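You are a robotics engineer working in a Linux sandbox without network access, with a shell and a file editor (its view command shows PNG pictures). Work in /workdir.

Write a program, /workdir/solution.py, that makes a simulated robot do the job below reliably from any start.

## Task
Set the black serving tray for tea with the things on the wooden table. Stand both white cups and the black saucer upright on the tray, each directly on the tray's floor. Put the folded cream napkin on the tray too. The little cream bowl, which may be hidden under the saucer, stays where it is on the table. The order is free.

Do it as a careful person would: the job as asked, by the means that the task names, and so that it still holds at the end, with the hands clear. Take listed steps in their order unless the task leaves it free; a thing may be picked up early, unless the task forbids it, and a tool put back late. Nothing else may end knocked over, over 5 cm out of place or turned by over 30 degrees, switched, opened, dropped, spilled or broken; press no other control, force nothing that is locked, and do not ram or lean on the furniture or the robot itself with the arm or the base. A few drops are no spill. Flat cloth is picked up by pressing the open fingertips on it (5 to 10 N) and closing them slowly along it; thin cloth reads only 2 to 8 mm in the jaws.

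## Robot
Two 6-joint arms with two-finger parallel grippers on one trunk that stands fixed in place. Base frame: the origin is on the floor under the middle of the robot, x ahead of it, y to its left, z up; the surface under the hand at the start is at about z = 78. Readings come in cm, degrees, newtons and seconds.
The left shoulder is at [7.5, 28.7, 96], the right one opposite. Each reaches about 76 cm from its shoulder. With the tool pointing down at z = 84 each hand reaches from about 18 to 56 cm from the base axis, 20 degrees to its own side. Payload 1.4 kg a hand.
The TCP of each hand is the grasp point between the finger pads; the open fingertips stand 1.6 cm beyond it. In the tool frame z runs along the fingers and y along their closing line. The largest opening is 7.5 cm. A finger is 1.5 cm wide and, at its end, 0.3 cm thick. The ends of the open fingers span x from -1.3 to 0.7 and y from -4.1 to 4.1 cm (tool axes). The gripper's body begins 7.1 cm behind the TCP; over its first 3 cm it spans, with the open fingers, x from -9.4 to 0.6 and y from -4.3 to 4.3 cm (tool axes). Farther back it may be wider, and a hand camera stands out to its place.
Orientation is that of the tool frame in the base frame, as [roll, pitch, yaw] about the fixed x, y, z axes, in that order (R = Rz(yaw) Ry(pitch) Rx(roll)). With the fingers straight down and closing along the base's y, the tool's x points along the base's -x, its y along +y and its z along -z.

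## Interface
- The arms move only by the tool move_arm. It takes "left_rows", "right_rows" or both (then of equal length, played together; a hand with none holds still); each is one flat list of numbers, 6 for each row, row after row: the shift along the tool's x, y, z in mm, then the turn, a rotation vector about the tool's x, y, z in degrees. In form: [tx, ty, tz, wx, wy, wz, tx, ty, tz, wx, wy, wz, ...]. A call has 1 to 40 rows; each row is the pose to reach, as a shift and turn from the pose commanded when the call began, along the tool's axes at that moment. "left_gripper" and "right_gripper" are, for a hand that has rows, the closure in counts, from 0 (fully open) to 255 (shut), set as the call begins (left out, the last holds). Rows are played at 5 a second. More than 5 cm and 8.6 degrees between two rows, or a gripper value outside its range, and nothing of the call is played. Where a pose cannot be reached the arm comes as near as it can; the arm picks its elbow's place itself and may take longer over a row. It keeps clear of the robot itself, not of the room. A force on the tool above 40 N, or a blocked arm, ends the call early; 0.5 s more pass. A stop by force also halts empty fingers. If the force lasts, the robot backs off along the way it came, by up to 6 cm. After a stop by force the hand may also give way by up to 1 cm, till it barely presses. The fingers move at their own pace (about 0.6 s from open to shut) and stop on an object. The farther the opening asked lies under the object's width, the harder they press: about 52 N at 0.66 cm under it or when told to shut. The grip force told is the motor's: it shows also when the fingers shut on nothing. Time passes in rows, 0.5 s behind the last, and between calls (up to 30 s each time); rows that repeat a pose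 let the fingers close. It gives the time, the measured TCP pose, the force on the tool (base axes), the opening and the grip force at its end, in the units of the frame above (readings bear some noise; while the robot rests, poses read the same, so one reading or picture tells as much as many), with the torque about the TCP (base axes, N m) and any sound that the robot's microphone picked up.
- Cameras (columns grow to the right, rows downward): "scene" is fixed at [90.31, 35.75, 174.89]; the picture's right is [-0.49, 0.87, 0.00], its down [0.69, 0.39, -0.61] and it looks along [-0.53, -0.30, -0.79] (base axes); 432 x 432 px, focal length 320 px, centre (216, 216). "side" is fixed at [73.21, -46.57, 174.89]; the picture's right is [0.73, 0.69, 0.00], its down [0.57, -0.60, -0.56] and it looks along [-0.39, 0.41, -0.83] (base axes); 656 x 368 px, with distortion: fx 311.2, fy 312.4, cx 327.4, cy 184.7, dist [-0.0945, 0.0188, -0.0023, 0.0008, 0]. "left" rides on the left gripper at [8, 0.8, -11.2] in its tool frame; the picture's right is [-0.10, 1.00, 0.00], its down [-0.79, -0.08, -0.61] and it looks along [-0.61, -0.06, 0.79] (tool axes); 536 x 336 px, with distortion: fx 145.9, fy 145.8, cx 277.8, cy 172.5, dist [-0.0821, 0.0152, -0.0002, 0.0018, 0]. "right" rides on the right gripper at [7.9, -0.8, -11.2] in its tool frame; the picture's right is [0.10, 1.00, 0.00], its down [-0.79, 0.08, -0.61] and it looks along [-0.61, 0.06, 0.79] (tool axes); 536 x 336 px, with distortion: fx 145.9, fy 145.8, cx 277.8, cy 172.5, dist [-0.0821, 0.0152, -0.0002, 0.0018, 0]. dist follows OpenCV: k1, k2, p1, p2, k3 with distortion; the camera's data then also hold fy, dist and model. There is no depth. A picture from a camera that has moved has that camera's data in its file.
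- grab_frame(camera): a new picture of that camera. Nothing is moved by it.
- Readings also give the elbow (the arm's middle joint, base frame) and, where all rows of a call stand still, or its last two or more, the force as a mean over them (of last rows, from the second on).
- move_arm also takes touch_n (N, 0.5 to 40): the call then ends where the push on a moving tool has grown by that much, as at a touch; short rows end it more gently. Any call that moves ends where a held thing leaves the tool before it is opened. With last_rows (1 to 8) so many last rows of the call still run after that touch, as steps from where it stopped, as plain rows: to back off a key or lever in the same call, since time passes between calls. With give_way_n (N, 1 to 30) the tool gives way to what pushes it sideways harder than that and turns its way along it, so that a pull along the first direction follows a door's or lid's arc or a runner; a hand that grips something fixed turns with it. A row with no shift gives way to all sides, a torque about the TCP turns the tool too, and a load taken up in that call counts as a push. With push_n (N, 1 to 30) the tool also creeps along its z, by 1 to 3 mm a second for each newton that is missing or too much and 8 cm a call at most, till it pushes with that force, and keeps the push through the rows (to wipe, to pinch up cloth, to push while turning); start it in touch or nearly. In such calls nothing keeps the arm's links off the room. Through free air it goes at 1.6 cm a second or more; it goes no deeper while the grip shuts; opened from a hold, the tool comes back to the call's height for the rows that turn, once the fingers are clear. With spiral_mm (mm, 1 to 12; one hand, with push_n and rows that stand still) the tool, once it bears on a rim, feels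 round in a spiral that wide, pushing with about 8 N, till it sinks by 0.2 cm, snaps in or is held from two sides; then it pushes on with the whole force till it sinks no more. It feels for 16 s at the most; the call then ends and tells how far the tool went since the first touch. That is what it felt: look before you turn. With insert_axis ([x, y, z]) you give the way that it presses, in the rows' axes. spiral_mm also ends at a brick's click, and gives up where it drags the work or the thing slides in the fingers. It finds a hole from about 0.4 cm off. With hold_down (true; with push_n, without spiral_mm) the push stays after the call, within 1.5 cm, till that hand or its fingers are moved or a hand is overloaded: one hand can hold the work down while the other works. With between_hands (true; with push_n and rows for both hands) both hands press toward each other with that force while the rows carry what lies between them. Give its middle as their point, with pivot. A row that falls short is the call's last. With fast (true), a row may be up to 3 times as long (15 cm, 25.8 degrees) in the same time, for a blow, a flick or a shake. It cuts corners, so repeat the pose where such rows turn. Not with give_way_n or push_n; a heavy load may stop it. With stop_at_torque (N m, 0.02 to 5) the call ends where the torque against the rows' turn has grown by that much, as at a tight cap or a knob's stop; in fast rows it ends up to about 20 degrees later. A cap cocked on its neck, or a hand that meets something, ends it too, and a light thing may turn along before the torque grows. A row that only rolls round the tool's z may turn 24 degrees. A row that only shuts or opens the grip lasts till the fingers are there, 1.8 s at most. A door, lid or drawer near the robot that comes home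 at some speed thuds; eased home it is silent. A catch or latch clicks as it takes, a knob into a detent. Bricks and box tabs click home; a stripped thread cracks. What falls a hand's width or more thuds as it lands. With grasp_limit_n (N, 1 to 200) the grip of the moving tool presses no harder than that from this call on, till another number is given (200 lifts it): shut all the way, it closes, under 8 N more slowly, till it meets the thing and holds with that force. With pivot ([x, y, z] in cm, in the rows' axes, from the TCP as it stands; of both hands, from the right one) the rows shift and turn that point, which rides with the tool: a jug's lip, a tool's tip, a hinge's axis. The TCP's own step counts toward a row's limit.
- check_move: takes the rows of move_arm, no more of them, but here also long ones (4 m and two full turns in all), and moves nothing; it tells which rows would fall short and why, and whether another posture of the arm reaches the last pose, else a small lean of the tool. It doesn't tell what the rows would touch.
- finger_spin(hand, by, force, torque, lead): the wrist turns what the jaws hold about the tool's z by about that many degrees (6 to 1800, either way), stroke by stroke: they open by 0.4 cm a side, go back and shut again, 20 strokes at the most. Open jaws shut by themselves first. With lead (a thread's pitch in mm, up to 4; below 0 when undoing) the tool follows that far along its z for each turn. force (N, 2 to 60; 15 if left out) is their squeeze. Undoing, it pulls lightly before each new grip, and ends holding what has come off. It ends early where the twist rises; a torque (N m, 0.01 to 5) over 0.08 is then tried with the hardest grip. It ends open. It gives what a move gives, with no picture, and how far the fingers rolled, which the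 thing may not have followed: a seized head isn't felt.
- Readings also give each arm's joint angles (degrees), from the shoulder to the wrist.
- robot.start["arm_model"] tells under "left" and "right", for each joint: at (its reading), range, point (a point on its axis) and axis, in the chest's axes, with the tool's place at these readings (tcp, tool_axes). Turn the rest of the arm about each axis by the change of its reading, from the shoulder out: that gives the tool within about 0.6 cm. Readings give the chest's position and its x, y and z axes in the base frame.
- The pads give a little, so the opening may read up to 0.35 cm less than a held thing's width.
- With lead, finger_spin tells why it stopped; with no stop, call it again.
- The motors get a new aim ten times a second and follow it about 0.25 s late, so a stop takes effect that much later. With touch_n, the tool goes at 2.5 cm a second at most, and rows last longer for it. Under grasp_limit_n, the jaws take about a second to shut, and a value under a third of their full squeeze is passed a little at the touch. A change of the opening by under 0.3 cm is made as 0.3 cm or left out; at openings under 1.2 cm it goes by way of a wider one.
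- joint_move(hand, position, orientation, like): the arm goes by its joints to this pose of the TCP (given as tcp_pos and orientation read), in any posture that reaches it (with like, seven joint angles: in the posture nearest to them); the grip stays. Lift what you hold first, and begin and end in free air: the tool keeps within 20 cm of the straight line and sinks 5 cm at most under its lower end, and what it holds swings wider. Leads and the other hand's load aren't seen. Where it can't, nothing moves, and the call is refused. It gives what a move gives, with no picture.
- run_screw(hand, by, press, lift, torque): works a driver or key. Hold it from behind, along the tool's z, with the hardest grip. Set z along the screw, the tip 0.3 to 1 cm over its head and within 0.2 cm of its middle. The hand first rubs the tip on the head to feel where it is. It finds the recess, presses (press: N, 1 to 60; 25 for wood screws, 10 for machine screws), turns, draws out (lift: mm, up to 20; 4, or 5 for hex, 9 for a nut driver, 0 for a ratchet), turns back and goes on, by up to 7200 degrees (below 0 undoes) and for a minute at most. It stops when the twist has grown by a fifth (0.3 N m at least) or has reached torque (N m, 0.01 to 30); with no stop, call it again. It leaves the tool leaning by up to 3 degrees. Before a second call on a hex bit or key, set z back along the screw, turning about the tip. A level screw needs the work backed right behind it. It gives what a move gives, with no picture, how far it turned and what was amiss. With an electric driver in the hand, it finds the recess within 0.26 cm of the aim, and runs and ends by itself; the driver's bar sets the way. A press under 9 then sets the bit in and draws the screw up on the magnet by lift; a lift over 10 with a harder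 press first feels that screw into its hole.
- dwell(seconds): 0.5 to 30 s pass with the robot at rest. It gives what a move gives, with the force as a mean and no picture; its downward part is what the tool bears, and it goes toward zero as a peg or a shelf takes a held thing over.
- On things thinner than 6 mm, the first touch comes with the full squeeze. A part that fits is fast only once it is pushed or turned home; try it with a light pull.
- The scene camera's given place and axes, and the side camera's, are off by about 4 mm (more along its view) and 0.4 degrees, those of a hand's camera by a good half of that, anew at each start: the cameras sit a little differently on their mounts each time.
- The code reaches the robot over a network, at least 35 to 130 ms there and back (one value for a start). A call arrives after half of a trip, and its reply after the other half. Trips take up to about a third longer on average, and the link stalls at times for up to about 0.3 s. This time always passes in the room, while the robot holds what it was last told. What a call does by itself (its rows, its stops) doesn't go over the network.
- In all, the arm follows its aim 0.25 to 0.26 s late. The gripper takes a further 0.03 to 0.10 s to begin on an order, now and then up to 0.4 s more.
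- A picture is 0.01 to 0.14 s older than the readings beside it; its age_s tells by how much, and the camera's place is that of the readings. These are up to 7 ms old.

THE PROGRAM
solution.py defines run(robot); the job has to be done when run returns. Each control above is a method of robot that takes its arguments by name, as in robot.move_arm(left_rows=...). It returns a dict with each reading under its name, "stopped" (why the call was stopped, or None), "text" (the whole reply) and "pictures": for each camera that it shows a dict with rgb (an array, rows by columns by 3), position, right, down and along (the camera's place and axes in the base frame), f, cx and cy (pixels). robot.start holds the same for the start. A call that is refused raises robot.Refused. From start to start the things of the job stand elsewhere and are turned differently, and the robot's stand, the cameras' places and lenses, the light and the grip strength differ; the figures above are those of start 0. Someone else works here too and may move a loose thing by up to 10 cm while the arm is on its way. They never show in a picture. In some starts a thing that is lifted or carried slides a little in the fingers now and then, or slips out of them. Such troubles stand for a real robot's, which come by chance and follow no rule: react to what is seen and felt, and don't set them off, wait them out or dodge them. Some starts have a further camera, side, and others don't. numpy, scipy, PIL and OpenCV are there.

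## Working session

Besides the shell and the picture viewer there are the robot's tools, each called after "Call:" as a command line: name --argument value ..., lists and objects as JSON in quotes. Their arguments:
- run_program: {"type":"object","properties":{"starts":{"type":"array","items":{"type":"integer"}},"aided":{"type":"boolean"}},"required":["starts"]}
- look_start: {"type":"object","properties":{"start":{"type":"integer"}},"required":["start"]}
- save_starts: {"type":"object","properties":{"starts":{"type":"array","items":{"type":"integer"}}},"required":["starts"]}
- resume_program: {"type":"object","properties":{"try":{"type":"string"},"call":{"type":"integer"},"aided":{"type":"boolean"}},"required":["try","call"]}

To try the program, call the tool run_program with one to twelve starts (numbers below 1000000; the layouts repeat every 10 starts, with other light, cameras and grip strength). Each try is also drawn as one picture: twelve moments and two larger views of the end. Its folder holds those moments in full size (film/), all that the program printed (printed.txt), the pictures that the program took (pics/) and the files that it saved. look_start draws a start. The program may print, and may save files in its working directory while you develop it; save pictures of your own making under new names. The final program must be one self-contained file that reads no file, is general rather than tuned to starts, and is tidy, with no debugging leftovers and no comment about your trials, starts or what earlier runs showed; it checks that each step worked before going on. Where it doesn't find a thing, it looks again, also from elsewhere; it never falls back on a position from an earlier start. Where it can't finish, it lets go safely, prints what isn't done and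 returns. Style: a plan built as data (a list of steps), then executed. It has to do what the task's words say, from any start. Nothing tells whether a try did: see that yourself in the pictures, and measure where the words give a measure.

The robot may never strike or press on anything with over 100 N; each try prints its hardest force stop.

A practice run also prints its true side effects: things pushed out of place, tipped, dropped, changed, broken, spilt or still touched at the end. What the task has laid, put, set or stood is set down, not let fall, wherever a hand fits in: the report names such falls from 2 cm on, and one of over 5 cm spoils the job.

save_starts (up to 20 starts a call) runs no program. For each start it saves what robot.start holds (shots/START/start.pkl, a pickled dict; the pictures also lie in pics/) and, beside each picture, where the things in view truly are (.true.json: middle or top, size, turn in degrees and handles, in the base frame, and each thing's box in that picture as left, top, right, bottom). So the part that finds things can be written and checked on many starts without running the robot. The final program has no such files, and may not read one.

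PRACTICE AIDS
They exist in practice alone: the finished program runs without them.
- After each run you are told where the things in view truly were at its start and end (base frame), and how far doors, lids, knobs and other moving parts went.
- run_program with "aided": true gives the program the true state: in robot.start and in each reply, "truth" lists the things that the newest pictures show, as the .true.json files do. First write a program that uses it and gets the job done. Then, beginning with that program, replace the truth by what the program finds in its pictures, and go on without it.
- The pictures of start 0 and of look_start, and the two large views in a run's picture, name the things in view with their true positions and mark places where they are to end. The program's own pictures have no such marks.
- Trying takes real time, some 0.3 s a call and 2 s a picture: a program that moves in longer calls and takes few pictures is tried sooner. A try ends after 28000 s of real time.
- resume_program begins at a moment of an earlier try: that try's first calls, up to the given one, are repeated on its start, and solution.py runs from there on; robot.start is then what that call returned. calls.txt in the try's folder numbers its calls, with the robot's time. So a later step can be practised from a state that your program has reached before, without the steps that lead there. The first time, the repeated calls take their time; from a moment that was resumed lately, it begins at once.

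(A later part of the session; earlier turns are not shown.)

```bash
cd /workdir/src; cat d_plan.py
```

```text
# ---------------------------------------------------------------- planning

HANDS = ("right", "left")
HEADS = np.arange(0.0, 360.0, 12.0)
FINGERTIPS = np.array([-0.3, 0.0, 1.6])              # between the tips, in the tool's frame
PINCHED = np.array([0.2, 0.0, 1.0])                  # the middle of a pinched fold
PICK_OPENING = {"cup": 4.4, "saucer": 3.5}
RELEASE_OPENING = {"cup": 2.4, "saucer": 1.6}
PINCH_FROM_END = 4.8                 # the napkin is pinched this far from its end
NAPKIN_HANG = 15.0
LAY_TILTS = grid([15, 25, 35], [0, 10, 20])          # the hand's tilt as it lays the napkin, and how much more before
DRAGS = grid(np.arange(-20, 21, 2), np.arange(-20, 21, 2), [0])
SLIDE_REACH = 72.0
NO_WAY = -99.0                       # the merit of what can't be done


def clearance(points, things):
    """The least distance from each set of points (..., n, 3) to these things."""
    least = np.full(points.shape[:-2], 9.0)
    for thing in things:
        own = thing.to_own(points)
        if thing.kind == "tray":
            aside = np.maximum(box_depth(own, TRAY_FLOOR + 0.3), -box_depth(own, TRAY_OUTER))
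            above = own[..., 2] - TRAY_HEIGHT
        else:
            aside = length(own[..., :2]) - RADIUS[thing.kind]
            above = own[..., 2] - HEIGHT[thing.kind]
            if thing.kind == "cup":
                aside = np.minimum(aside, length(own[..., :2] - (6.0, 0)) - 1.4)
        gap = np.where((aside > 0) & (above > 0), np.hypot(aside, above), np.maximum(aside, above))
        least = np.minimum(least, gap.min(-1))
    return least


def merit(hand, tcp, frame, opening, things, shifts=(), enough=15.0):
    """How good poses are: room around the gripper plus slack in the joints, also after the shifts."""
    tcp, frame = np.broadcast_arrays(tcp[..., None], frame)
    tcp = tcp[..., 0]
    ease = np.min([slack(hand, tcp + shift, frame) for shift in (0, *shifts)], axis=0)
    result = np.full(ease.shape, NO_WAY)
    can = ease >= 0
    if can.any():
        points = np.concatenate(gripper_parts(opening))
        points = points[(points @ frame[can][:, 2].T + tcp[can][:, 2]).min(1) < TABLE_Z + 10]
        room = clearance(tcp[can][:, None] + points @ frame[can].transpose(0, 2, 1), things) if len(points) else 9
        result[can] = np.where(room > 0.2, np.minimum(room, 2.5) + 1.5 * np.minimum(ease[can] / enough, 1), NO_WAY)
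    return result


@dataclass
class Grasp:
    """A way to hold a dish by its wall, given for head 0; other heads turn it about the dish's axis."""
    kind: str
    frame: np.ndarray
    offset: np.ndarray               # from the dish's foot to the TCP
    back: np.ndarray                 # from there to where the fingers are clear of it
    cost: float = 0.0

    def pose(self, foot, head, lean=UPRIGHT):
        spin = lean @ turn("z", head)
        return foot + spin @ self.offset, spin @ self.frame

    def way_out(self, head, lean=UPRIGHT):
        return lean @ turn("z", head) @ self.back

    def merit(self, hand, feet, things, opening, lean=UPRIGHT):
        """For each foot (first axis) and each of HEADS."""
        tcp, frame = self.pose(feet[:, None], HEADS, lean)
        return merit(hand, tcp, frame, opening, things, [4.5 * UP, self.way_out(HEADS, lean)])

    def righting_cost(self, hand, cup):
        """For each of HEADS: how close to the table the hand comes on a tipped cup, and whether it can right it."""
        tcp, frame = self.pose(cup.foot, HEADS, cup.lean)
        low = (frame[:, 2] @ np.concatenate(gripper_parts(PICK_OPENING["cup"])).T).min(1) + tcp[:, 2] - TABLE_Z
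        can = (low > 1.5) & (slack(hand, tcp + 4 * UP, self.pose(cup.foot, HEADS)[1]) >= 0)
        return np.where(can, np.maximum(4.5 - low, 0) / 2, -NO_WAY)


def cup_grasp(side, tilt):
    frame = turn("x", -5.0 * side) @ tool_frame(0, tilt)         # the wall flares by about 5 degrees
    offset = np.array([0, side * (RADIUS["cup"] - 0.35), HEIGHT["cup"] - 1.5]) + 0.3 * frame[:, 0]
    return Grasp("cup", frame, offset, 5.0 * UP, (max(tilt - 20, 0) / 25) ** 2)


def saucer_grasp(roll):
    frame = tool_frame(0, 57, roll)
    return Grasp("saucer", frame, np.array([-6.8, 0, 1.75]), -4.5 * frame[:, 2])


GRASPS = {"cup": [cup_grasp(side, tilt) for side in (1, -1) for tilt in (8, 20, 30, 40, 48)],
          "saucer": [saucer_grasp(roll) for roll in (90, -90)]}


def pick_opening(dish):
    return 2.2 if lies_low(dish) else PICK_OPENING[dish.kind]


def picks(scene, dish):
    """Each (hand, grasp, merit for each of HEADS) with which a dish can be picked up."""
    under = [scene.bowl] if dish.kind == "saucer" and not lies_low(dish) else []
    found = []
    for hand in HANDS:
        for grasp in GRASPS[dish.kind]:
            value = grasp.merit(hand, dish.foot[None], scene.solids(dish, *under), pick_opening(dish), dish.lean)[0]
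            if dish.leans:
                value -= grasp.righting_cost(hand, dish)
            if dish.kind == "cup":
                from_handle = np.abs(wrap(HEADS + 90 * np.sign(grasp.offset[1]) - dish.yaw))
                value = np.where(from_handle >= 60, value - np.maximum(100 - from_handle, 0) / 50, NO_WAY)
            if value.max() > NO_WAY / 2:
                found.append((hand, grasp, value - grasp.cost))
    return found


def pinching(point, frames):
    """The TCP whose fingertips are as low as this point of the cloth, with the pinch right over it."""
    return point - frames @ PINCHED * (1, 1, 0) - frames @ FINGERTIPS * UP


def lay_merit(scene, hand, middles, way):
    """For laying the napkin about these middles, pinched end leading along way: the merits and LAY_TILTS."""
    tilts, more = LAY_TILTS.T
    frames = tool_frame(np.full(len(tilts), way + 90), tilts)
    tcp = pinching(middles[:, None] + (NAPKIN[0] - PINCH_FROM_END) * heading(way), frames)
    ease = slack(hand, tcp + NAPKIN_HANG * (UP - heading(way)), frames @ turn("y", -more))
    value = merit(hand, tcp, frames, 7.5, scene.solids()) + np.where(ease >= 0, np.minimum(ease - 15, 0) / 10, NO_WAY)
    value -= np.abs(tilts - 30) / 40 + more / 8
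    return value.max(1), LAY_TILTS[value.argmax(1)]


def napkin_hand(scene):
    return "right" if scene.napkin.foot[1] < 10 or scene.depth_on_tray(scene.napkin.foot) > 0 else "left"


def gaps(spots, fixed):
    """The free space between things on the tray, and to its walls, for a batch of layouts.

    A spot is (kind, places, half sizes along the tray's axes); gaps among the first so many are left out."""
    to_wall = {"saucer": 6.6, "cup": 3.4, "napkin": -0.6}
    between = {("cup", "cup"): 9.6, ("cup", "saucer"): 11.7, ("cup", "napkin"): 3.1, ("napkin", "saucer"): 7.2}
    found = []
    for i, (kind, places, half) in enumerate(spots):
        if i >= fixed:
            found += list((TRAY_FLOOR - half - np.abs(places) - to_wall[kind]).T)
            for other, there, other_half in spots[:i]:
                found.append(-box_depth(places - there, half + other_half) - between[tuple(sorted((kind, other)))])
    return np.array(found)


def spot_of(scene, thing):
    half = np.zeros(2)
    if thing.kind == "napkin":
        half = np.abs(turn("z", thing.yaw - scene.tray.yaw)[:2, :2]) @ thing.half
        half = np.maximum(half - 0.3 * (half - np.sort(thing.half)[::1 if half[0] < half[1] else -1]), 0)
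    return thing.kind, scene.tray.to_own(thing.foot)[None, :2], half


def arrange(scene, staying, moving):
    """Places on the tray for the moving things that leave most room and that the arms can serve.

    Returns them as things, in the same order, and the least gap."""
    cell = 1.6
    axes = [np.arange(-n, n + 1) * cell for n in (9, 7)]
    feet = scene.tray.to_base(grid(*axes, [FLOOR_Z - TABLE_Z]))
    choices = []                     # for each moving thing: its possible (yaw, half sizes, map of merits)
    for thing in moving:
        if scene.can_slide(thing):
            reach = np.min([length((feet - axis)[:, :2]) for axis in YAW_AXIS.values()], axis=0)
            effort = 0.004 * length(feet - thing.foot) ** 2 + np.maximum(reach - 61, 0)
            choices.append([(thing.yaw, spot_of(scene, thing)[2], -effort)])
        elif thing.kind != "napkin":
            maps = [value.max() + grasp.merit(hand, feet, scene.solids(*moving), RELEASE_OPENING[thing.kind]).max(1)
                    for hand, grasp, value in picks(scene, thing)]
            way = 0.003 * length(feet - thing.foot) ** 2 * (thing.kind == "cup")
            choices.append([(0.0, np.zeros(2), np.max(maps or [np.zeros(len(feet))], 0) - way + np.min(way))])
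        else:
            hand, square = napkin_hand(scene), scene.tray.yaw + np.arange(4) * 90
            askew = square + 15 * np.sign(wrap(bearing(hand, scene.tray.foot) - 90 - square))     # reaches farther
            ways = [(way, spot_of(scene, Thing("napkin", thing.foot, way))[2], lay_merit(scene, hand, feet, way)[0] - cost)
                    for yaws, cost in ((square, 0), (askew, 1.5)) for way in yaws]
            choices.append([way for way in ways if way[2].max() > NO_WAY / 2] or ways[:1])
    fixed = [spot_of(scene, thing) for thing in staying]
    rng = np.random.default_rng(0)
    results = []
    for choice in product(*choices):
        maps = [np.maximum(value, -8).reshape(len(axes[0]), -1) for _, _, value in choice]

        def spots(x):
            return fixed + [(thing.kind, x[:, 2 * i:2 * i + 2], choice[i][1]) for i, thing in enumerate(moving)]

        def score(x):
            ease = sum(map_coordinates(value, (x[:, 2 * i:2 * i + 2] / cell + (9, 7)).T, order=1, mode="nearest")
                       for i, value in enumerate(maps))
            return 0.2 * ease - 0.6 * logsumexp(-gaps(spots(x), len(fixed)) / 0.6, axis=0)

        room = np.concatenate([TRAY_FLOOR - np.maximum(half, RADIUS.get(thing.kind, 0))
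                               for thing, (_, half, _) in zip(moving, choice)])
        seeds = rng.uniform(-room, room, (12000, len(room)))
        for seed in seeds[np.argsort(-score(seeds))[:6]]:
            x, value = climb(score, seed, np.full(len(seed), 1.2), rounds=14)
            results.append((value, x, choice, gaps(spots(x[None]), len(fixed)).min()))
    _, x, choice, least = max(results, key=lambda result: result[0])
    feet = scene.tray.to_base(np.c_[x.reshape(-1, 2), np.full(len(moving), FLOOR_Z - TABLE_Z)])
    return [replace(thing, foot=foot, yaw=yaw, lean=UPRIGHT) for thing, foot, (yaw, _, _) in zip(moving, feet, choice)], least


@dataclass
class Transfer:
    hand: str
    grasp: Grasp
    pick_head: float
    place_head: float


def plan_transfer(scene, dish, foot, to_come, options):
    """The best of the pick options for standing a dish on foot; to_come are things yet to be set."""
    best, best_value = None, NO_WAY / 2
    for hand, grasp, pick in options:
        place = grasp.merit(hand, foot[None], scene.solids(dish), RELEASE_OPENING[dish.kind])[0]
        spin = HEADS[None] - HEADS[:, None]
        value = pick[:, None] + place[None] - np.abs(wrap(spin)) / 200
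        if dish.kind == "cup":
            handle = foot + 6.2 * heading(dish.yaw + spin) + 3.4 * UP
            room = clearance(handle[..., None, :], [t for t in scene.solids(dish) + to_come if t.kind == "cup"]) - 1.3
            value = np.where(room > 0.3, value + np.minimum(room, 3) / 2, NO_WAY)
            value += 0.4 * np.minimum(scene.depth_on_tray(handle), 1.5)
        if value.max() > best_value:
            i, j = np.unravel_index(value.argmax(), value.shape)
            best, best_value = Transfer(hand, grasp, HEADS[i], HEADS[j]), value.max()
    if best is None:
        raise NoWay(f"no way to bring the {dish.kind} to its place")
    return best


def bearing(hand, point):
    out = point - YAW_AXIS[hand]
    return np.degrees(np.arctan2(out[1], out[0]))


def carry_path(hand, start, goal, load, things):
    """Level poses that swing a load (points in the tool's frame) about the shoulder, as low as is safe."""
    (tcp0, frame0), (tcp1, frame1) = start, goal
    joints0, joints1 = joints_for(hand, tcp0, frame0), joints_for(hand, tcp1, frame1)
    change = frame1 @ frame0.T
    likely = (joints1 - joints0) @ (1, 0, 0, 0, 0, -1)
    spin = likely + wrap(np.degrees(np.arctan2(change[1, 0], change[0, 0])) - likely)
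    count = int(max(length(tcp1 - tcp0) / 1.8, abs(spin) / 4.5)) + 2
    axis = YAW_AXIS[hand] * (1, 1, 0)
    radii = np.linspace(length((tcp0 - axis)[:2]), length((tcp1 - axis)[:2]), count)
    path = axis + radii[:, None] * heading(np.linspace(bearing(hand, tcp0), bearing(hand, tcp1), count))
    frames = turn("z", np.linspace(0, spin, count)) @ frame0
    heights = tcp1[2] + np.arange(3.5, 14, 0.5)
    points = np.concatenate(gripper_parts(1.0) + [load]) @ frames.transpose(0, 2, 1) + path[:, None]
    free = np.array([clearance(points + z * UP, things) >= 2.0 for z in heights])
    free[-1] = True
    needed = heights[free.argmax(0)]
    apart = np.abs(np.arange(count)[:, None] - np.arange(count))
    path[:, 2] = (needed - 0.6 * np.maximum(apart - 1, 0)).max(1)
    return [(overhead(hand, p, frame, p[2], 0), frame) for p, frame in zip(path, frames)]


def pinch_merit(scene, hand, napkin, shifts):
    """For pinching the napkin near its right end after these shifts: merits, tips and frames."""
    head = bearing(hand, napkin.foot) + wrap(napkin.yaw + 90 - bearing(hand, napkin.foot), 180)
    frames = tool_frame(np.full(3, head), np.array([24.0, 30.0, 35.0]))
    tips = napkin.foot + shifts + max(napkin.half[0] - PINCH_FROM_END, 0) * heading(head - 90) + 0.4 * UP
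    value = merit(hand, pinching(tips[:, None], frames), frames, 7.5, scene.solids(), enough=22) + (0, 0.2, 0.3)
    return value.max(1), tips, frames[value.argmax(1)]


def drag_merits(scene, hand, napkin):
    """For each of DRAGS: how good it is for pinching the napkin, and whether the way is free."""
    edge = napkin.to_base(grid(np.linspace(-1, 1, 9), np.linspace(-1, 1, 5), [0]) * np.r_[napkin.half, 0])
    room = np.array([clearance(edge + share * DRAGS[:, None], scene.solids()) for share in (0, 0.25, 0.5, 0.75, 1)])
    free = room.min(0) >= min(1.5, room[0, 0])
    value = pinch_merit(scene, hand, napkin, DRAGS)[0]
    value = np.where(DRAGS.any(1), value - 0.05 * np.maximum(length(DRAGS), 6), value + 9 * (value > 3.1))
    return np.where(free, value, NO_WAY), free


def plan_drag(scene, hand):
    """The shift over the table that makes the napkin easiest to pinch, or the first of two; often none is needed."""
    napkin = scene.napkin
    value, free = drag_merits(scene, hand, napkin)
    if value.max() > NO_WAY / 2:
        return DRAGS[value.argmax()]
    reach = length((napkin.foot + DRAGS - YAW_AXIS[hand])[:, :2])
    for shift in sorted(DRAGS[free & (length(DRAGS) > 5) & (reach < SLIDE_REACH)], key=length):
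        if drag_merits(scene, hand, replace(napkin, foot=napkin.foot + shift))[0].max() > 1.5:
            return shift
    raise NoWay("the napkin can't be brought within reach")


def plan_freeing(scene):
    """The shift that takes the saucer clear of other things, to where it is easy to pick up; none may be needed."""
    def ease(dish):
        return min(max((value.max() for _, _, value in picks(replace(scene, saucer=dish), dish)), default=NO_WAY), 3.4)

    saucer, napkin = scene.saucer, scene.napkin
    shifts = grid(np.arange(-18, 19), np.arange(-18, 19), [TABLE_Z - saucer.foot[2]])
    room = np.array([scene.saucer_room(saucer.foot + share * shifts) for share in np.linspace(0, 1, 6)])
    free = (room[-1] > 1.5) & (room.min(0) > np.minimum(room[0], 0) - 0.5)
    shifts = shifts[free.all(0) & (length(shifts) > 2)]
    cost = 6 + length(shifts) - 12 * shifts[:, :2] @ saucer.lean[:2, 2] / length(shifts)     # downhill is easier
    if napkin:
        cost += 2 * np.maximum(box_depth(napkin.to_own(saucer.foot + shifts), napkin.half) + 5, 0)
    options = [(NO_WAY if saucer.leans else ease(saucer), np.zeros(3))]
    options += [(ease(Thing("saucer", saucer.foot + shifts[i])) - cost[i] / 15, shifts[i]) for i in np.argsort(cost)[:300:2]]
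    value, shift = max(options, key=itemgetter(0))
    if value < NO_WAY / 2:
        raise NoWay("there is no room to slide the saucer to")
    return shift


def plan_slide(scene, thing, shift):
    """Hand, tip and frame for sliding the napkin or the saucer by shift under the shut fingertips."""
    tilts = [10, 25, 40, 48, 55] if thing.kind == "napkin" else [10, 25, 40]
    things = scene.solids(thing, scene.tray) if thing.leans else scene.solids(thing)     # it may cover the rim
    best, best_value = None, NO_WAY / 2
    for hand in HANDS:
        azimuth = bearing(hand, thing.foot)
        options = grid(azimuth + np.arange(-45, 46, 15), tilts, [90, -90], [1.5, 3.5])
        frames = tool_frame(*options[:, :3].T)
        tips = thing.foot + options[:, 3:] * shift / (length(shift) + 1e-6) + 0.4 * UP
        value = np.min([merit(hand, tips + share * shift - frames @ FINGERTIPS, frames, 0, things, [3 * UP])
                        for share in np.linspace(0, 1, 7)], axis=0)
        value -= options[:, 3] / 10 + np.abs(options[:, 0] - azimuth) / 100 + (options[:, 1] / 60) ** 2
        if value.max() > best_value:
            best, best_value = (hand, tips[value.argmax()], frames[value.argmax()]), value.max()
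    if best is None:
        raise NoWay(f"the {thing.kind} is out of reach")
    return best
```

```bash
cd /workdir/src; sed -n 285,335p c_see.py; cat f_job.py
```

```text
    normals = np.cross(rays[:, 0], rays[:, 1])
    normals /= length(normals)[:, None] + 1e-12
    level = length(rays.mean(1)[:, :2])
    keep = (size > 12) & (level > 0.5) & (np.abs(normals[:, 2]) < 0.22 * level) & (view.read(view.open, ends.mean(1)) > 0.99)
    normals, size, level = normals[keep], size[keep], level[keep]
    steps = np.radians(np.arange(-8, 8.01, 0.15))
    uprights = grid(steps, steps, [1])
    misfit = np.degrees(uprights @ normals.T / level) / (0.35 + 12 / size)
    best = (np.exp(-0.5 * misfit ** 2) @ size).argmax()
    if (np.abs(misfit[best]) < 2).sum() < 5 or np.abs(uprights[best, :2]).max() >= steps[-1]:
        return None
    return Rotation.from_rotvec([uprights[best, 1], -uprights[best, 0], 0]).as_matrix()


@dataclass
class Scene:
    tray: Thing = None
    offsets: np.ndarray = None       # how far from there each camera sees the tray
    saucer: Thing = None
    napkin: Thing = None
    bowl: Thing = None
    cups: list = field(default_factory=list)
    upright: list = field(default_factory=list)      # where dishes stood upright when the scene was read
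    doubted: list = field(default_factory=list)      # things that the fixed cameras saw and a hand did not
    handled: Thing = None            # the saucer as last known, once a hand has touched it

    def to_set(self):
        return [thing for thing in (self.saucer, self.napkin, *self.cups) if thing]

    def solids(self, *but):
        things = [self.tray, self.saucer, self.bowl, *self.cups]
        return [t for t in things if t is not None and not any(t is b for b in but)]

    def depth_on_tray(self, points):
        return box_depth(self.tray.to_own(points), TRAY_FLOOR)

    def over_rim(self, point):
        return self.depth_on_tray(point) < 1.5 and box_depth(self.tray.to_own(point), TRAY_OUTER) > -0.5

    def can_slide(self, thing):
        """Whether it is the napkin or the saucer, with its lowest part on the tray's floor."""
        return thing.kind != "cup" and self.depth_on_tray(thing.foot + 12 * thing.lean[:, 2]) > 0

    def resting(self, thing):
        """The thing upright, at the height of what lies under it."""
        z = FLOOR_Z if self.depth_on_tray(thing.foot) > 0 else TABLE_Z
        return replace(thing, foot=np.r_[thing.foot[:2], z], lean=UPRIGHT)

    def saucer_room(self, feet):
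        """The space between a saucer on the table at these places and each thing (first axis) that could prop it up."""
        tray = np.maximum(-box_depth(self.tray.to_own(feet), TRAY_OUTER) - RADIUS["saucer"], self.depth_on_tray(feet) - 6.2)


# ---------------------------------------------------------------- the job

GRIP_FORCE = {"cup": 35, "saucer": 40}
WALL = {"cup": (0.3, 1.3), "saucer": (0.15, 1.2)}            # openings that tell of a held dish
LEAST_QUALITY = {"cup": 0.39, "saucer": 0.52}
DROOP = {"cup": 0.4, "saucer": 1.1}                          # how far a held dish may sag
LOOKOUTS = [("right", -12), ("right", 25), ("left", -25), ("left", 5)]


class Job:
    def __init__(self, robot):
        self.robot = robot
        self.arms = {hand: Arm(robot, hand) for hand in HANDS}
        self.cameras = [name for name in ("scene", "side") if name in robot.start["pictures"]]
        self.scene = Scene()
        self.tried = []              # the (foot, hand, head) of each pick so far

    # ---- looking

    def fixed_views(self):
        in_the_way = [part for arm in self.arms.values() for part in arm.parts()]
        return [View(self.robot.grab_frame(camera=name)["pictures"][name], in_the_way) for name in self.cameras]

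    def survey(self):
        """Reads the scene with the arms out of the way; looks from the hands too if something is missing."""
        for arm in self.arms.values():
            arm.park()
        scene = read_scene(self.fixed_views(), self.scene)
        if scene.missing():
            views = []
            for hand, azimuth in LOOKOUTS:
                arm = self.arms[hand]
                arm.travel(YAW_AXIS[hand] + 36 * heading(azimuth) + 12 * UP, tool_frame(azimuth, 32))
                views.append(arm.look_level(trust=0.1)[0])
                arm.park()
            scene = read_scene(self.fixed_views() + views, self.scene)
        self.scene = scene

    def borne_out(self, thing):
        """How often a new survey has found a thing at the place that a hand had doubted."""
        return sum(length(other.foot - thing.foot) < 1.5 for other in self.scene.doubted)

    def tolerance(self, thing):
        """How far from its place a hand may see a thing."""
        return 6.0 if self.borne_out(thing) else 3.0

    def doubt(self, thing, words=None):
        self.scene.doubted.append(copy(thing))
        return Trouble(words or f"the hand does not see the {thing.kind} where it was")

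    def find_again(self, view, dish, guess, span, freedom=1.0):
        found = fit_dish(view, guess, span, freedom)
        if (found.quality < LEAST_QUALITY[dish.kind] * 0.88 ** self.borne_out(dish) or found.seen < 0.35
                or length((found.thing.foot - dish.foot)[:2]) > self.tolerance(dish)):
            raise self.doubt(dish)
        return found.thing

    def check_napkin(self, arm):
        """Looks from the hand whether the napkin still lies there.

        Returns how far from its place the hand sees it, and the hand's error in lean."""
        napkin = self.scene.napkin
        view, error = arm.look_level()
        found = fit_outline(view, fit_outline(view, napkin).thing)
        shift = found.thing.foot - napkin.foot
        if found.quality > 0.5 and length(shift) < self.tolerance(napkin):
            return shift, error
        again = best_of([sight(self.fixed_views(), napkin, self.scene.offsets[:len(self.cameras)])], 0.5)
        if length(again.thing.foot - napkin.foot) > 1.5 if again else not self.borne_out(napkin):
            raise self.doubt(napkin)
        return np.zeros(3), error

    def follow_tray(self, views, held):
        """Looks whether the tray has been moved, and moves what is on it along in the scene."""
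        scene = self.scene
        found = find_tray([view.without(held) for view in views], scene.tray, scene.offsets[:len(views)])
        if found is None:
            return False
        tray = replace(found.thing, yaw=scene.tray.yaw + wrap(found.thing.yaw - scene.tray.yaw, 180))
        if length(tray.foot - scene.tray.foot) < 1.8 and abs(tray.yaw - scene.tray.yaw) < 5:
            return False
        for thing in self.on_tray():
            thing.foot = tray.to_base(scene.tray.to_own(thing.foot))
            thing.yaw += tray.yaw - scene.tray.yaw
        scene.tray = tray
        return True

    # ---- what is done

    def on_tray(self):
        return [thing for thing in self.scene.to_set() if self.scene.depth_on_tray(thing.foot) > 0]

    def stands_well(self, thing):
        """Whether a thing is upright on the tray's floor, clear of its walls and of the other things."""
        scene = self.scene
        if thing is None or thing.leans or scene.depth_on_tray(thing.foot) <= 0:
            return False
        others = [t for t in self.on_tray() if t is not thing and thing.kind == "cup"]
        spots = [spot_of(scene, t) for t in others + [thing]]
        return gaps(spots, len(others)).min() > -0.7

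    def saucer_done(self):
        return self.stands_well(self.scene.saucer)

    def napkin_done(self):
        return self.stands_well(self.scene.napkin)

    def cups_done(self, count):
        return sum(self.stands_well(cup) for cup in self.scene.cups) >= count

    def layout(self, thing):
        """The place for a thing, the places left for those that come after it, and the least gap."""
        others = [t for t in self.scene.to_set() if t is not thing]
        places, gap = arrange(self.scene, [t for t in others if self.stands_well(t)],
                              [thing] + [t for t in others if not self.stands_well(t)])
        return places[0], places[1:], gap

    def crowding(self):
        """The thing on the tray, if any, that has to move to leave room for the rest."""
        things = self.scene.to_set()
        staying, moving = [t for t in things if self.stands_well(t)], [t for t in things if not self.stands_well(t)]
        gap = self.layout(moving[0])[2] if staying and moving else 0
        if gap > -0.3:
            return None
        better, thing = max(((self.layout(t)[2], t) for t in staying), key=itemgetter(0))
        return thing if better > gap + 0.7 else None

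    def make_room(self):
        thing = self.crowding()
        if thing.kind == "cup":
            self.set_dish([thing])
        else:
            self.slide(thing, self.layout(thing)[0].foot - thing.foot)

    def slide(self, thing, shift):
        """Draws the napkin or the saucer along under the shut fingertips."""
        try:
            hand, tip, frame = plan_slide(self.scene, thing, shift)
        except NoWay:
            shift = shift / 2
            hand, tip, frame = plan_slide(self.scene, thing, shift)
        arm = self.arms[hand]
        tcp = tip - frame @ FINGERTIPS
        arm.travel(overhead(hand, tcp, frame, tcp[2] + 8), frame, opening=0)
        above = self.check_napkin(arm)[0] + 1.5 * UP if thing.kind == "napkin" else 2.5 * UP
        arm.move(tcp + above, frame, step=1.0)
        arm.touch_down()
        thing.foot = thing.foot + shift
        arm.move(arm.tcp + shift, step=0.5)
        arm.move(overhead(hand, arm.tcp, frame, arm.tcp[2] + 4), frame, step=0.7)

    # ---- cups and saucer

    def set_saucer(self):
        scene, saucer = self.scene, self.scene.saucer
        if saucer is None:
            raise NoWay("the saucer is not to be seen")
        if scene.can_slide(saucer):
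            self.slide(saucer, self.layout(saucer)[0].foot - saucer.foot)
            return
        shift = plan_freeing(scene) if lies_low(saucer) else np.zeros(3)
        if shift.any():
            self.slide(saucer, shift)
        else:
            self.set_dish([saucer])

    def set_cup(self):
        waiting = [cup for cup in self.scene.cups if not self.stands_well(cup)]
        self.set_dish(sorted(waiting, key=lambda cup: (self.borne_out(cup), self.scene.depth_on_tray(cup.foot) < 0)))

    def fresh_picks(self, dish):
        """The ways to pick a dish up, with those made worse that have failed on it where it stands."""
        failed = [(hand, head) for foot, hand, head in self.tried if length(foot - dish.foot) < 2]
        return [(hand, grasp, value - sum(np.exp(-(wrap(HEADS - head) / 30) ** 2) for h, head in failed if h == hand))
                for hand, grasp, value in picks(self.scene, dish)]

    def set_dish(self, dishes):
        """Brings the first of these dishes that can be brought."""
        obstacle = NoWay("a cup is not to be seen")
        for dish in dishes:
            place, to_come, _ = self.layout(dish)
            try:
                plan = plan_transfer(self.scene, dish, place.foot, to_come, self.fresh_picks(dish))
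            except NoWay as trouble:
                obstacle = trouble
                continue
            arm = self.arms[plan.hand]
            self.tried.append((dish.foot, plan.hand, plan.pick_head))
            grasp = self.pick_dish(arm, dish, plan.grasp, plan.pick_head)
            try:
                return self.bring_dish(arm, dish, replace(plan, grasp=grasp), place.foot)
            except Trouble:          # the next survey looks for it under the hand
                dish.foot = np.r_[(arm.tcp - arm.frame @ grasp.frame.T @ grasp.offset)[:2], TABLE_Z]
                raise
        raise obstacle

    def pick_dish(self, arm, dish, grasp, head):
        """Takes a dish where the hand's own camera sees it; returns the grasp as it came out."""
        opening = pick_opening(dish)
        tcp, frame = grasp.pose(dish.foot, head, dish.lean)
        arm.travel(overhead(arm.hand, tcp + grasp.way_out(head, dish.lean), frame, tcp[2] + 8), frame, opening)
        view = arm.look()
        error = plumb_error(view)
        upright = UPRIGHT if error is None else error.T
        guess = replace(dish, lean=upright @ dish.lean)
        found = self.find_again(view, dish, guess, self.tolerance(dish) + 0.5, 1.6 if dish.leans else 1.0)
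        if dish.kind == "cup" and not dish.leans:
            find_handle(dish, [view], [found])
            if abs(wrap(dish.yaw - guess.yaw)) > 25:
                raise self.doubt(dish, "the cup's handle is not where it seemed to be")
        freedom = 1.0 if dish.kind == "cup" else 0.2     # from low down, a saucer's height and lean can't be told
        for _ in range(4):
            before, frame = grasp.pose(found.foot, head, found.lean)
            arm.move(before + grasp.way_out(head, found.lean), frame)
            found = self.find_again(arm.look(), dish, found, 1.4, freedom)
            tcp, frame = grasp.pose(found.foot, head, found.lean)
            if length(tcp - before) < (0.9 if dish.kind == "cup" else 1.6):
                break
        else:
            raise Trouble(f"the {dish.kind} does not keep still")
        tcp = before + (0.6 if dish.kind == "cup" else 0.3) * (tcp - before)
        if dish.kind == "cup":       # the two cups differ in size, which one camera takes for height
            tcp[2] -= (found.foot[2] - dish.foot[2]) / 2
        tcp[2] += 0.4 * lies_low(dish)
        if dish.kind == "saucer":
            self.scene.handled = dish
        arm.move(tcp, frame, step=0.8, within=0.6)
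        arm.grip(0, rows=8, force=GRIP_FORCE[dish.kind])
        try:
            self.check_hold(arm, dish.kind)
        except Trouble:
            arm.grip(opening, rows=6)
            arm.move(arm.tcp + grasp.way_out(head, found.lean), step=0.7)
            raise
        spin = turn("z", head)
        if dish.leans:               # the carrying turns it upright
            dish.foot, dish.lean = np.r_[(arm.tcp - spin @ grasp.offset)[:2], TABLE_Z], UPRIGHT
            arm.move(arm.tcp + 2.5 * UP, step=0.8)
            return replace(grasp, frame=spin.T @ upright @ spin @ grasp.frame)
        dish.foot = np.r_[found.foot[:2], dish.foot[2]]
        offset = np.r_[grasp.offset[:2], arm.tcp[2] - dish.foot[2]]
        return replace(grasp, frame=spin.T @ frame, offset=offset)

    def bring_dish(self, arm, dish, plan, foot):
        grasp, origin = plan.grasp, dish.foot
        tcp, frame = grasp.pose(origin, plan.pick_head)
        load = SHAPES[dish.kind] + origin
        if dish.kind == "cup":
            load = np.r_[load, dish.to_base(HANDLE - 0.5 * UP)]
        load, tcp = (load - DROOP[dish.kind] * UP - tcp) @ frame, arm.tcp
        for _ in range(3):
            goal = grasp.pose(foot, plan.place_head)
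            path = carry_path(arm.hand, (tcp, frame), goal, load, self.scene.solids(dish))
            arm.move(*path[0], step=0.8, within=0.6)
            self.check_hold(arm, dish.kind)
            arm.follow(path[1:] + path[-1:])
            self.check_hold(arm, dish.kind)
            tcp, frame = path[-1]
            views = self.fixed_views()
            if foot is origin or not self.follow_tray(views, arm.tcp + load @ arm.frame.T):
                break
            try:
                place, to_come, _ = self.layout(dish)
                held = [(arm.hand, grasp, np.where(HEADS == plan.pick_head, 0, NO_WAY))]
                foot, plan = place.foot, plan_transfer(self.scene, dish, place.foot, to_come, held)
            except NoWay:
                foot, plan = origin, replace(plan, place_head=plan.pick_head)
        held = arm.tcp - grasp.pose(0, plan.place_head)[0]
        error = 0 if foot is origin else held_error(views, self.scene.offsets, dish.kind, held)
        self.release_dish(arm, grasp, foot - error, plan.place_head)
        dish.foot = foot

    @staticmethod
    def check_hold(arm, kind):
        least, most = WALL[kind]
        if not least < arm.reading("width") < most:
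            raise Trouble(f"the {kind} is not in the fingers")

    @staticmethod
    def release_dish(arm, grasp, foot, head):
        tcp, frame = grasp.pose(foot, head)
        slant = frame[:, 2] * (1, 1, 0)                  # a slanted hand creeps forward as it presses
        arm.move(tcp + 2.0 * UP - 1.1 * length(slant) * slant, frame, step=0.8, within=0.45)
        arm.touch_down()
        arm.grip(RELEASE_OPENING[grasp.kind], rows=6)
        arm.move(arm.tcp + grasp.way_out(head), frame, step=0.7)

    # ---- the napkin

    def set_napkin(self):
        scene, napkin = self.scene, self.scene.napkin
        if napkin is None:
            raise NoWay("the napkin is not to be seen")
        if scene.can_slide(napkin):
            self.slide(napkin, self.layout(napkin)[0].foot - napkin.foot)
            return
        arm = self.arms[napkin_hand(scene)]
        shift = plan_drag(scene, arm.hand)
        if shift.any():
            self.slide(napkin, shift)
            return
        place = self.layout(napkin)[0]
        if lay_merit(scene, arm.hand, place.foot[None], place.yaw)[0][0] < NO_WAY / 2:
            raise NoWay("the hand can't reach a free place for the napkin")
        self.pinch_napkin(arm)
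        self.lay_napkin(arm, place)

    def pinch_napkin(self, arm):
        _, tips, frames = pinch_merit(self.scene, arm.hand, self.scene.napkin, np.zeros((1, 3)))
        wanted = frame = frames[0]
        tcp = pinching(tips[0], wanted)
        arm.travel(overhead(arm.hand, tcp, frame, tcp[2] + 8), frame, opening=7.5)
        shift, error = self.check_napkin(arm)
        tcp, errors = tcp + shift, [error]
        for height in (2.5, 0):
            known = [error for error in errors if error is not None]
            frame = known[-1].T @ wanted if known else wanted
            arm.move(tcp + height * UP, frame, step=0.8)
            if height:
                errors.append(arm.look_level()[1])
        arm.press_until(7.0, tries=7)
        for opening in (6.0, 4.5, 3.0, 1.5):
            arm.grip(opening, rows=2)
            arm.press_until(5.0, tries=2)
        arm.grip(0, rows=6)
        arm.press(-6)
        if arm.reading("width") < 0.15:
            raise Trouble("the fingers caught no cloth")
        tail = heading(np.degrees(np.arctan2(wanted[1, 1], wanted[0, 1])))
        arm.move(overhead(arm.hand, tcp + 3 * tail, wanted, tcp[2] + 7, 12), wanted, step=0.7)
        arm.move(overhead(arm.hand, tcp + 8 * tail, wanted, TABLE_Z + NAPKIN_HANG + 4.5, 12), wanted, step=1.0)
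        if arm.reading("width") < 0.1:
            raise Trouble("the napkin slipped out")

    def lay_napkin(self, arm, place):
        for _ in range(3):
            way = heading(place.yaw)
            tilt, more = lay_merit(self.scene, arm.hand, place.foot[None], place.yaw)[1][0]
            wanted, hanging = tool_frame(place.yaw + 90, tilt), tool_frame(place.yaw + 90, tilt + more)
            tcp = pinching(place.foot + (NAPKIN[0] - PINCH_FROM_END - 1.0) * way, wanted)
            arm.swing(overhead(arm.hand, tcp - 14.5 * way, hanging, TABLE_Z + NAPKIN_HANG + 4.5, 0), hanging)
            if not self.follow_tray(self.fixed_views(), arm.tcp + lathe([(6, 0), (6, -NAPKIN_HANG)], 8)):
                break
            place = self.layout(self.scene.napkin)[0]
        error = arm.look_level()[1]
        frame = wanted if error is None else error.T @ wanted
        poses, last = [], (arm.tcp, arm.frame)
        for back, height in ((14, 14), (9, 8.5), (4, 4), (0, 1.4), (0, 0.5)):
            poses += steps_between(last, (tcp - back * way + height * UP, frame @ turn("y", -more * back / 14)), 0.9)
            last = poses[-1]
        arm.follow(poses + [last] * 2)
        for opening in (1.5, 3.0, 4.5, 6.0, 7.5):        # opening under pressure smooths the pinch out
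            arm.press_until(3.0, tries=2)
            arm.grip(opening, rows=3)
        arm.press(-4)
        arm.move(overhead(arm.hand, arm.tcp, frame, arm.tcp[2] + 5), frame, step=0.7)
        self.scene.napkin = place

    def let_go(self):
        """Sets down whatever a hand still holds, opens it, and draws it out from under the saucer."""
        for arm in self.arms.values():
            if arm.reading("width") > 1.4:
                continue
            with suppress(Trouble, self.robot.Refused):
                if arm.reading("width") > 0.1:
                    arm.touch_down(rows=30)
            with suppress(Trouble, self.robot.Refused):
                arm.grip(2.4)
                if abs(arm.frame[2, 1]) > 0.6:
                    arm.move(arm.tcp - 4.5 * arm.frame[:, 2], step=0.7)


@dataclass
class Step:
    words: str
    act: object
    done: object
    tries: int


PLAN = [
    Step("make room on the tray", Job.make_room, lambda job: job.crowding() is None, tries=3),
    Step("stand the saucer on the tray", Job.set_saucer, Job.saucer_done, tries=8),
    Step("lay the napkin on the tray", Job.set_napkin, Job.napkin_done, tries=10),
    Step("stand the first cup on the tray", Job.set_cup, lambda job: job.cups_done(1), tries=7),
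    Step("stand the second cup on the tray", Job.set_cup, lambda job: job.cups_done(2), tries=7),
]


def run(robot):
    job = Job(robot)
    tries_left = {step.words: step.tries for step in PLAN}
    put_off = dict.fromkeys(tries_left, 0)
    undone = PLAN
    for _ in range(sum(tries_left.values()) + 1):
        step = None
        try:
            job.survey()
            undone = [step for step in PLAN if not (job.scene.tray and step.done(job))]
            step = min((s for s in undone if tries_left[s.words]), key=lambda s: put_off[s.words], default=None)
            if step is None:
                break
            tries_left[step.words] -= 1
            if job.scene.tray is None:
                raise NoWay("the tray is not to be seen")
            step.act(job)
        except (Trouble, robot.Refused, ValueError) as trouble:
            print(f"Trying to {step.words if step else 'look at the table'}: {trouble}.")
            if isinstance(trouble, NoWay):
                put_off[step.words] += 1
            job.let_go()
    for step in undone:
        print(f"Not done: {step.words}.")
    if not undone:
        print("The tray is set.")
```

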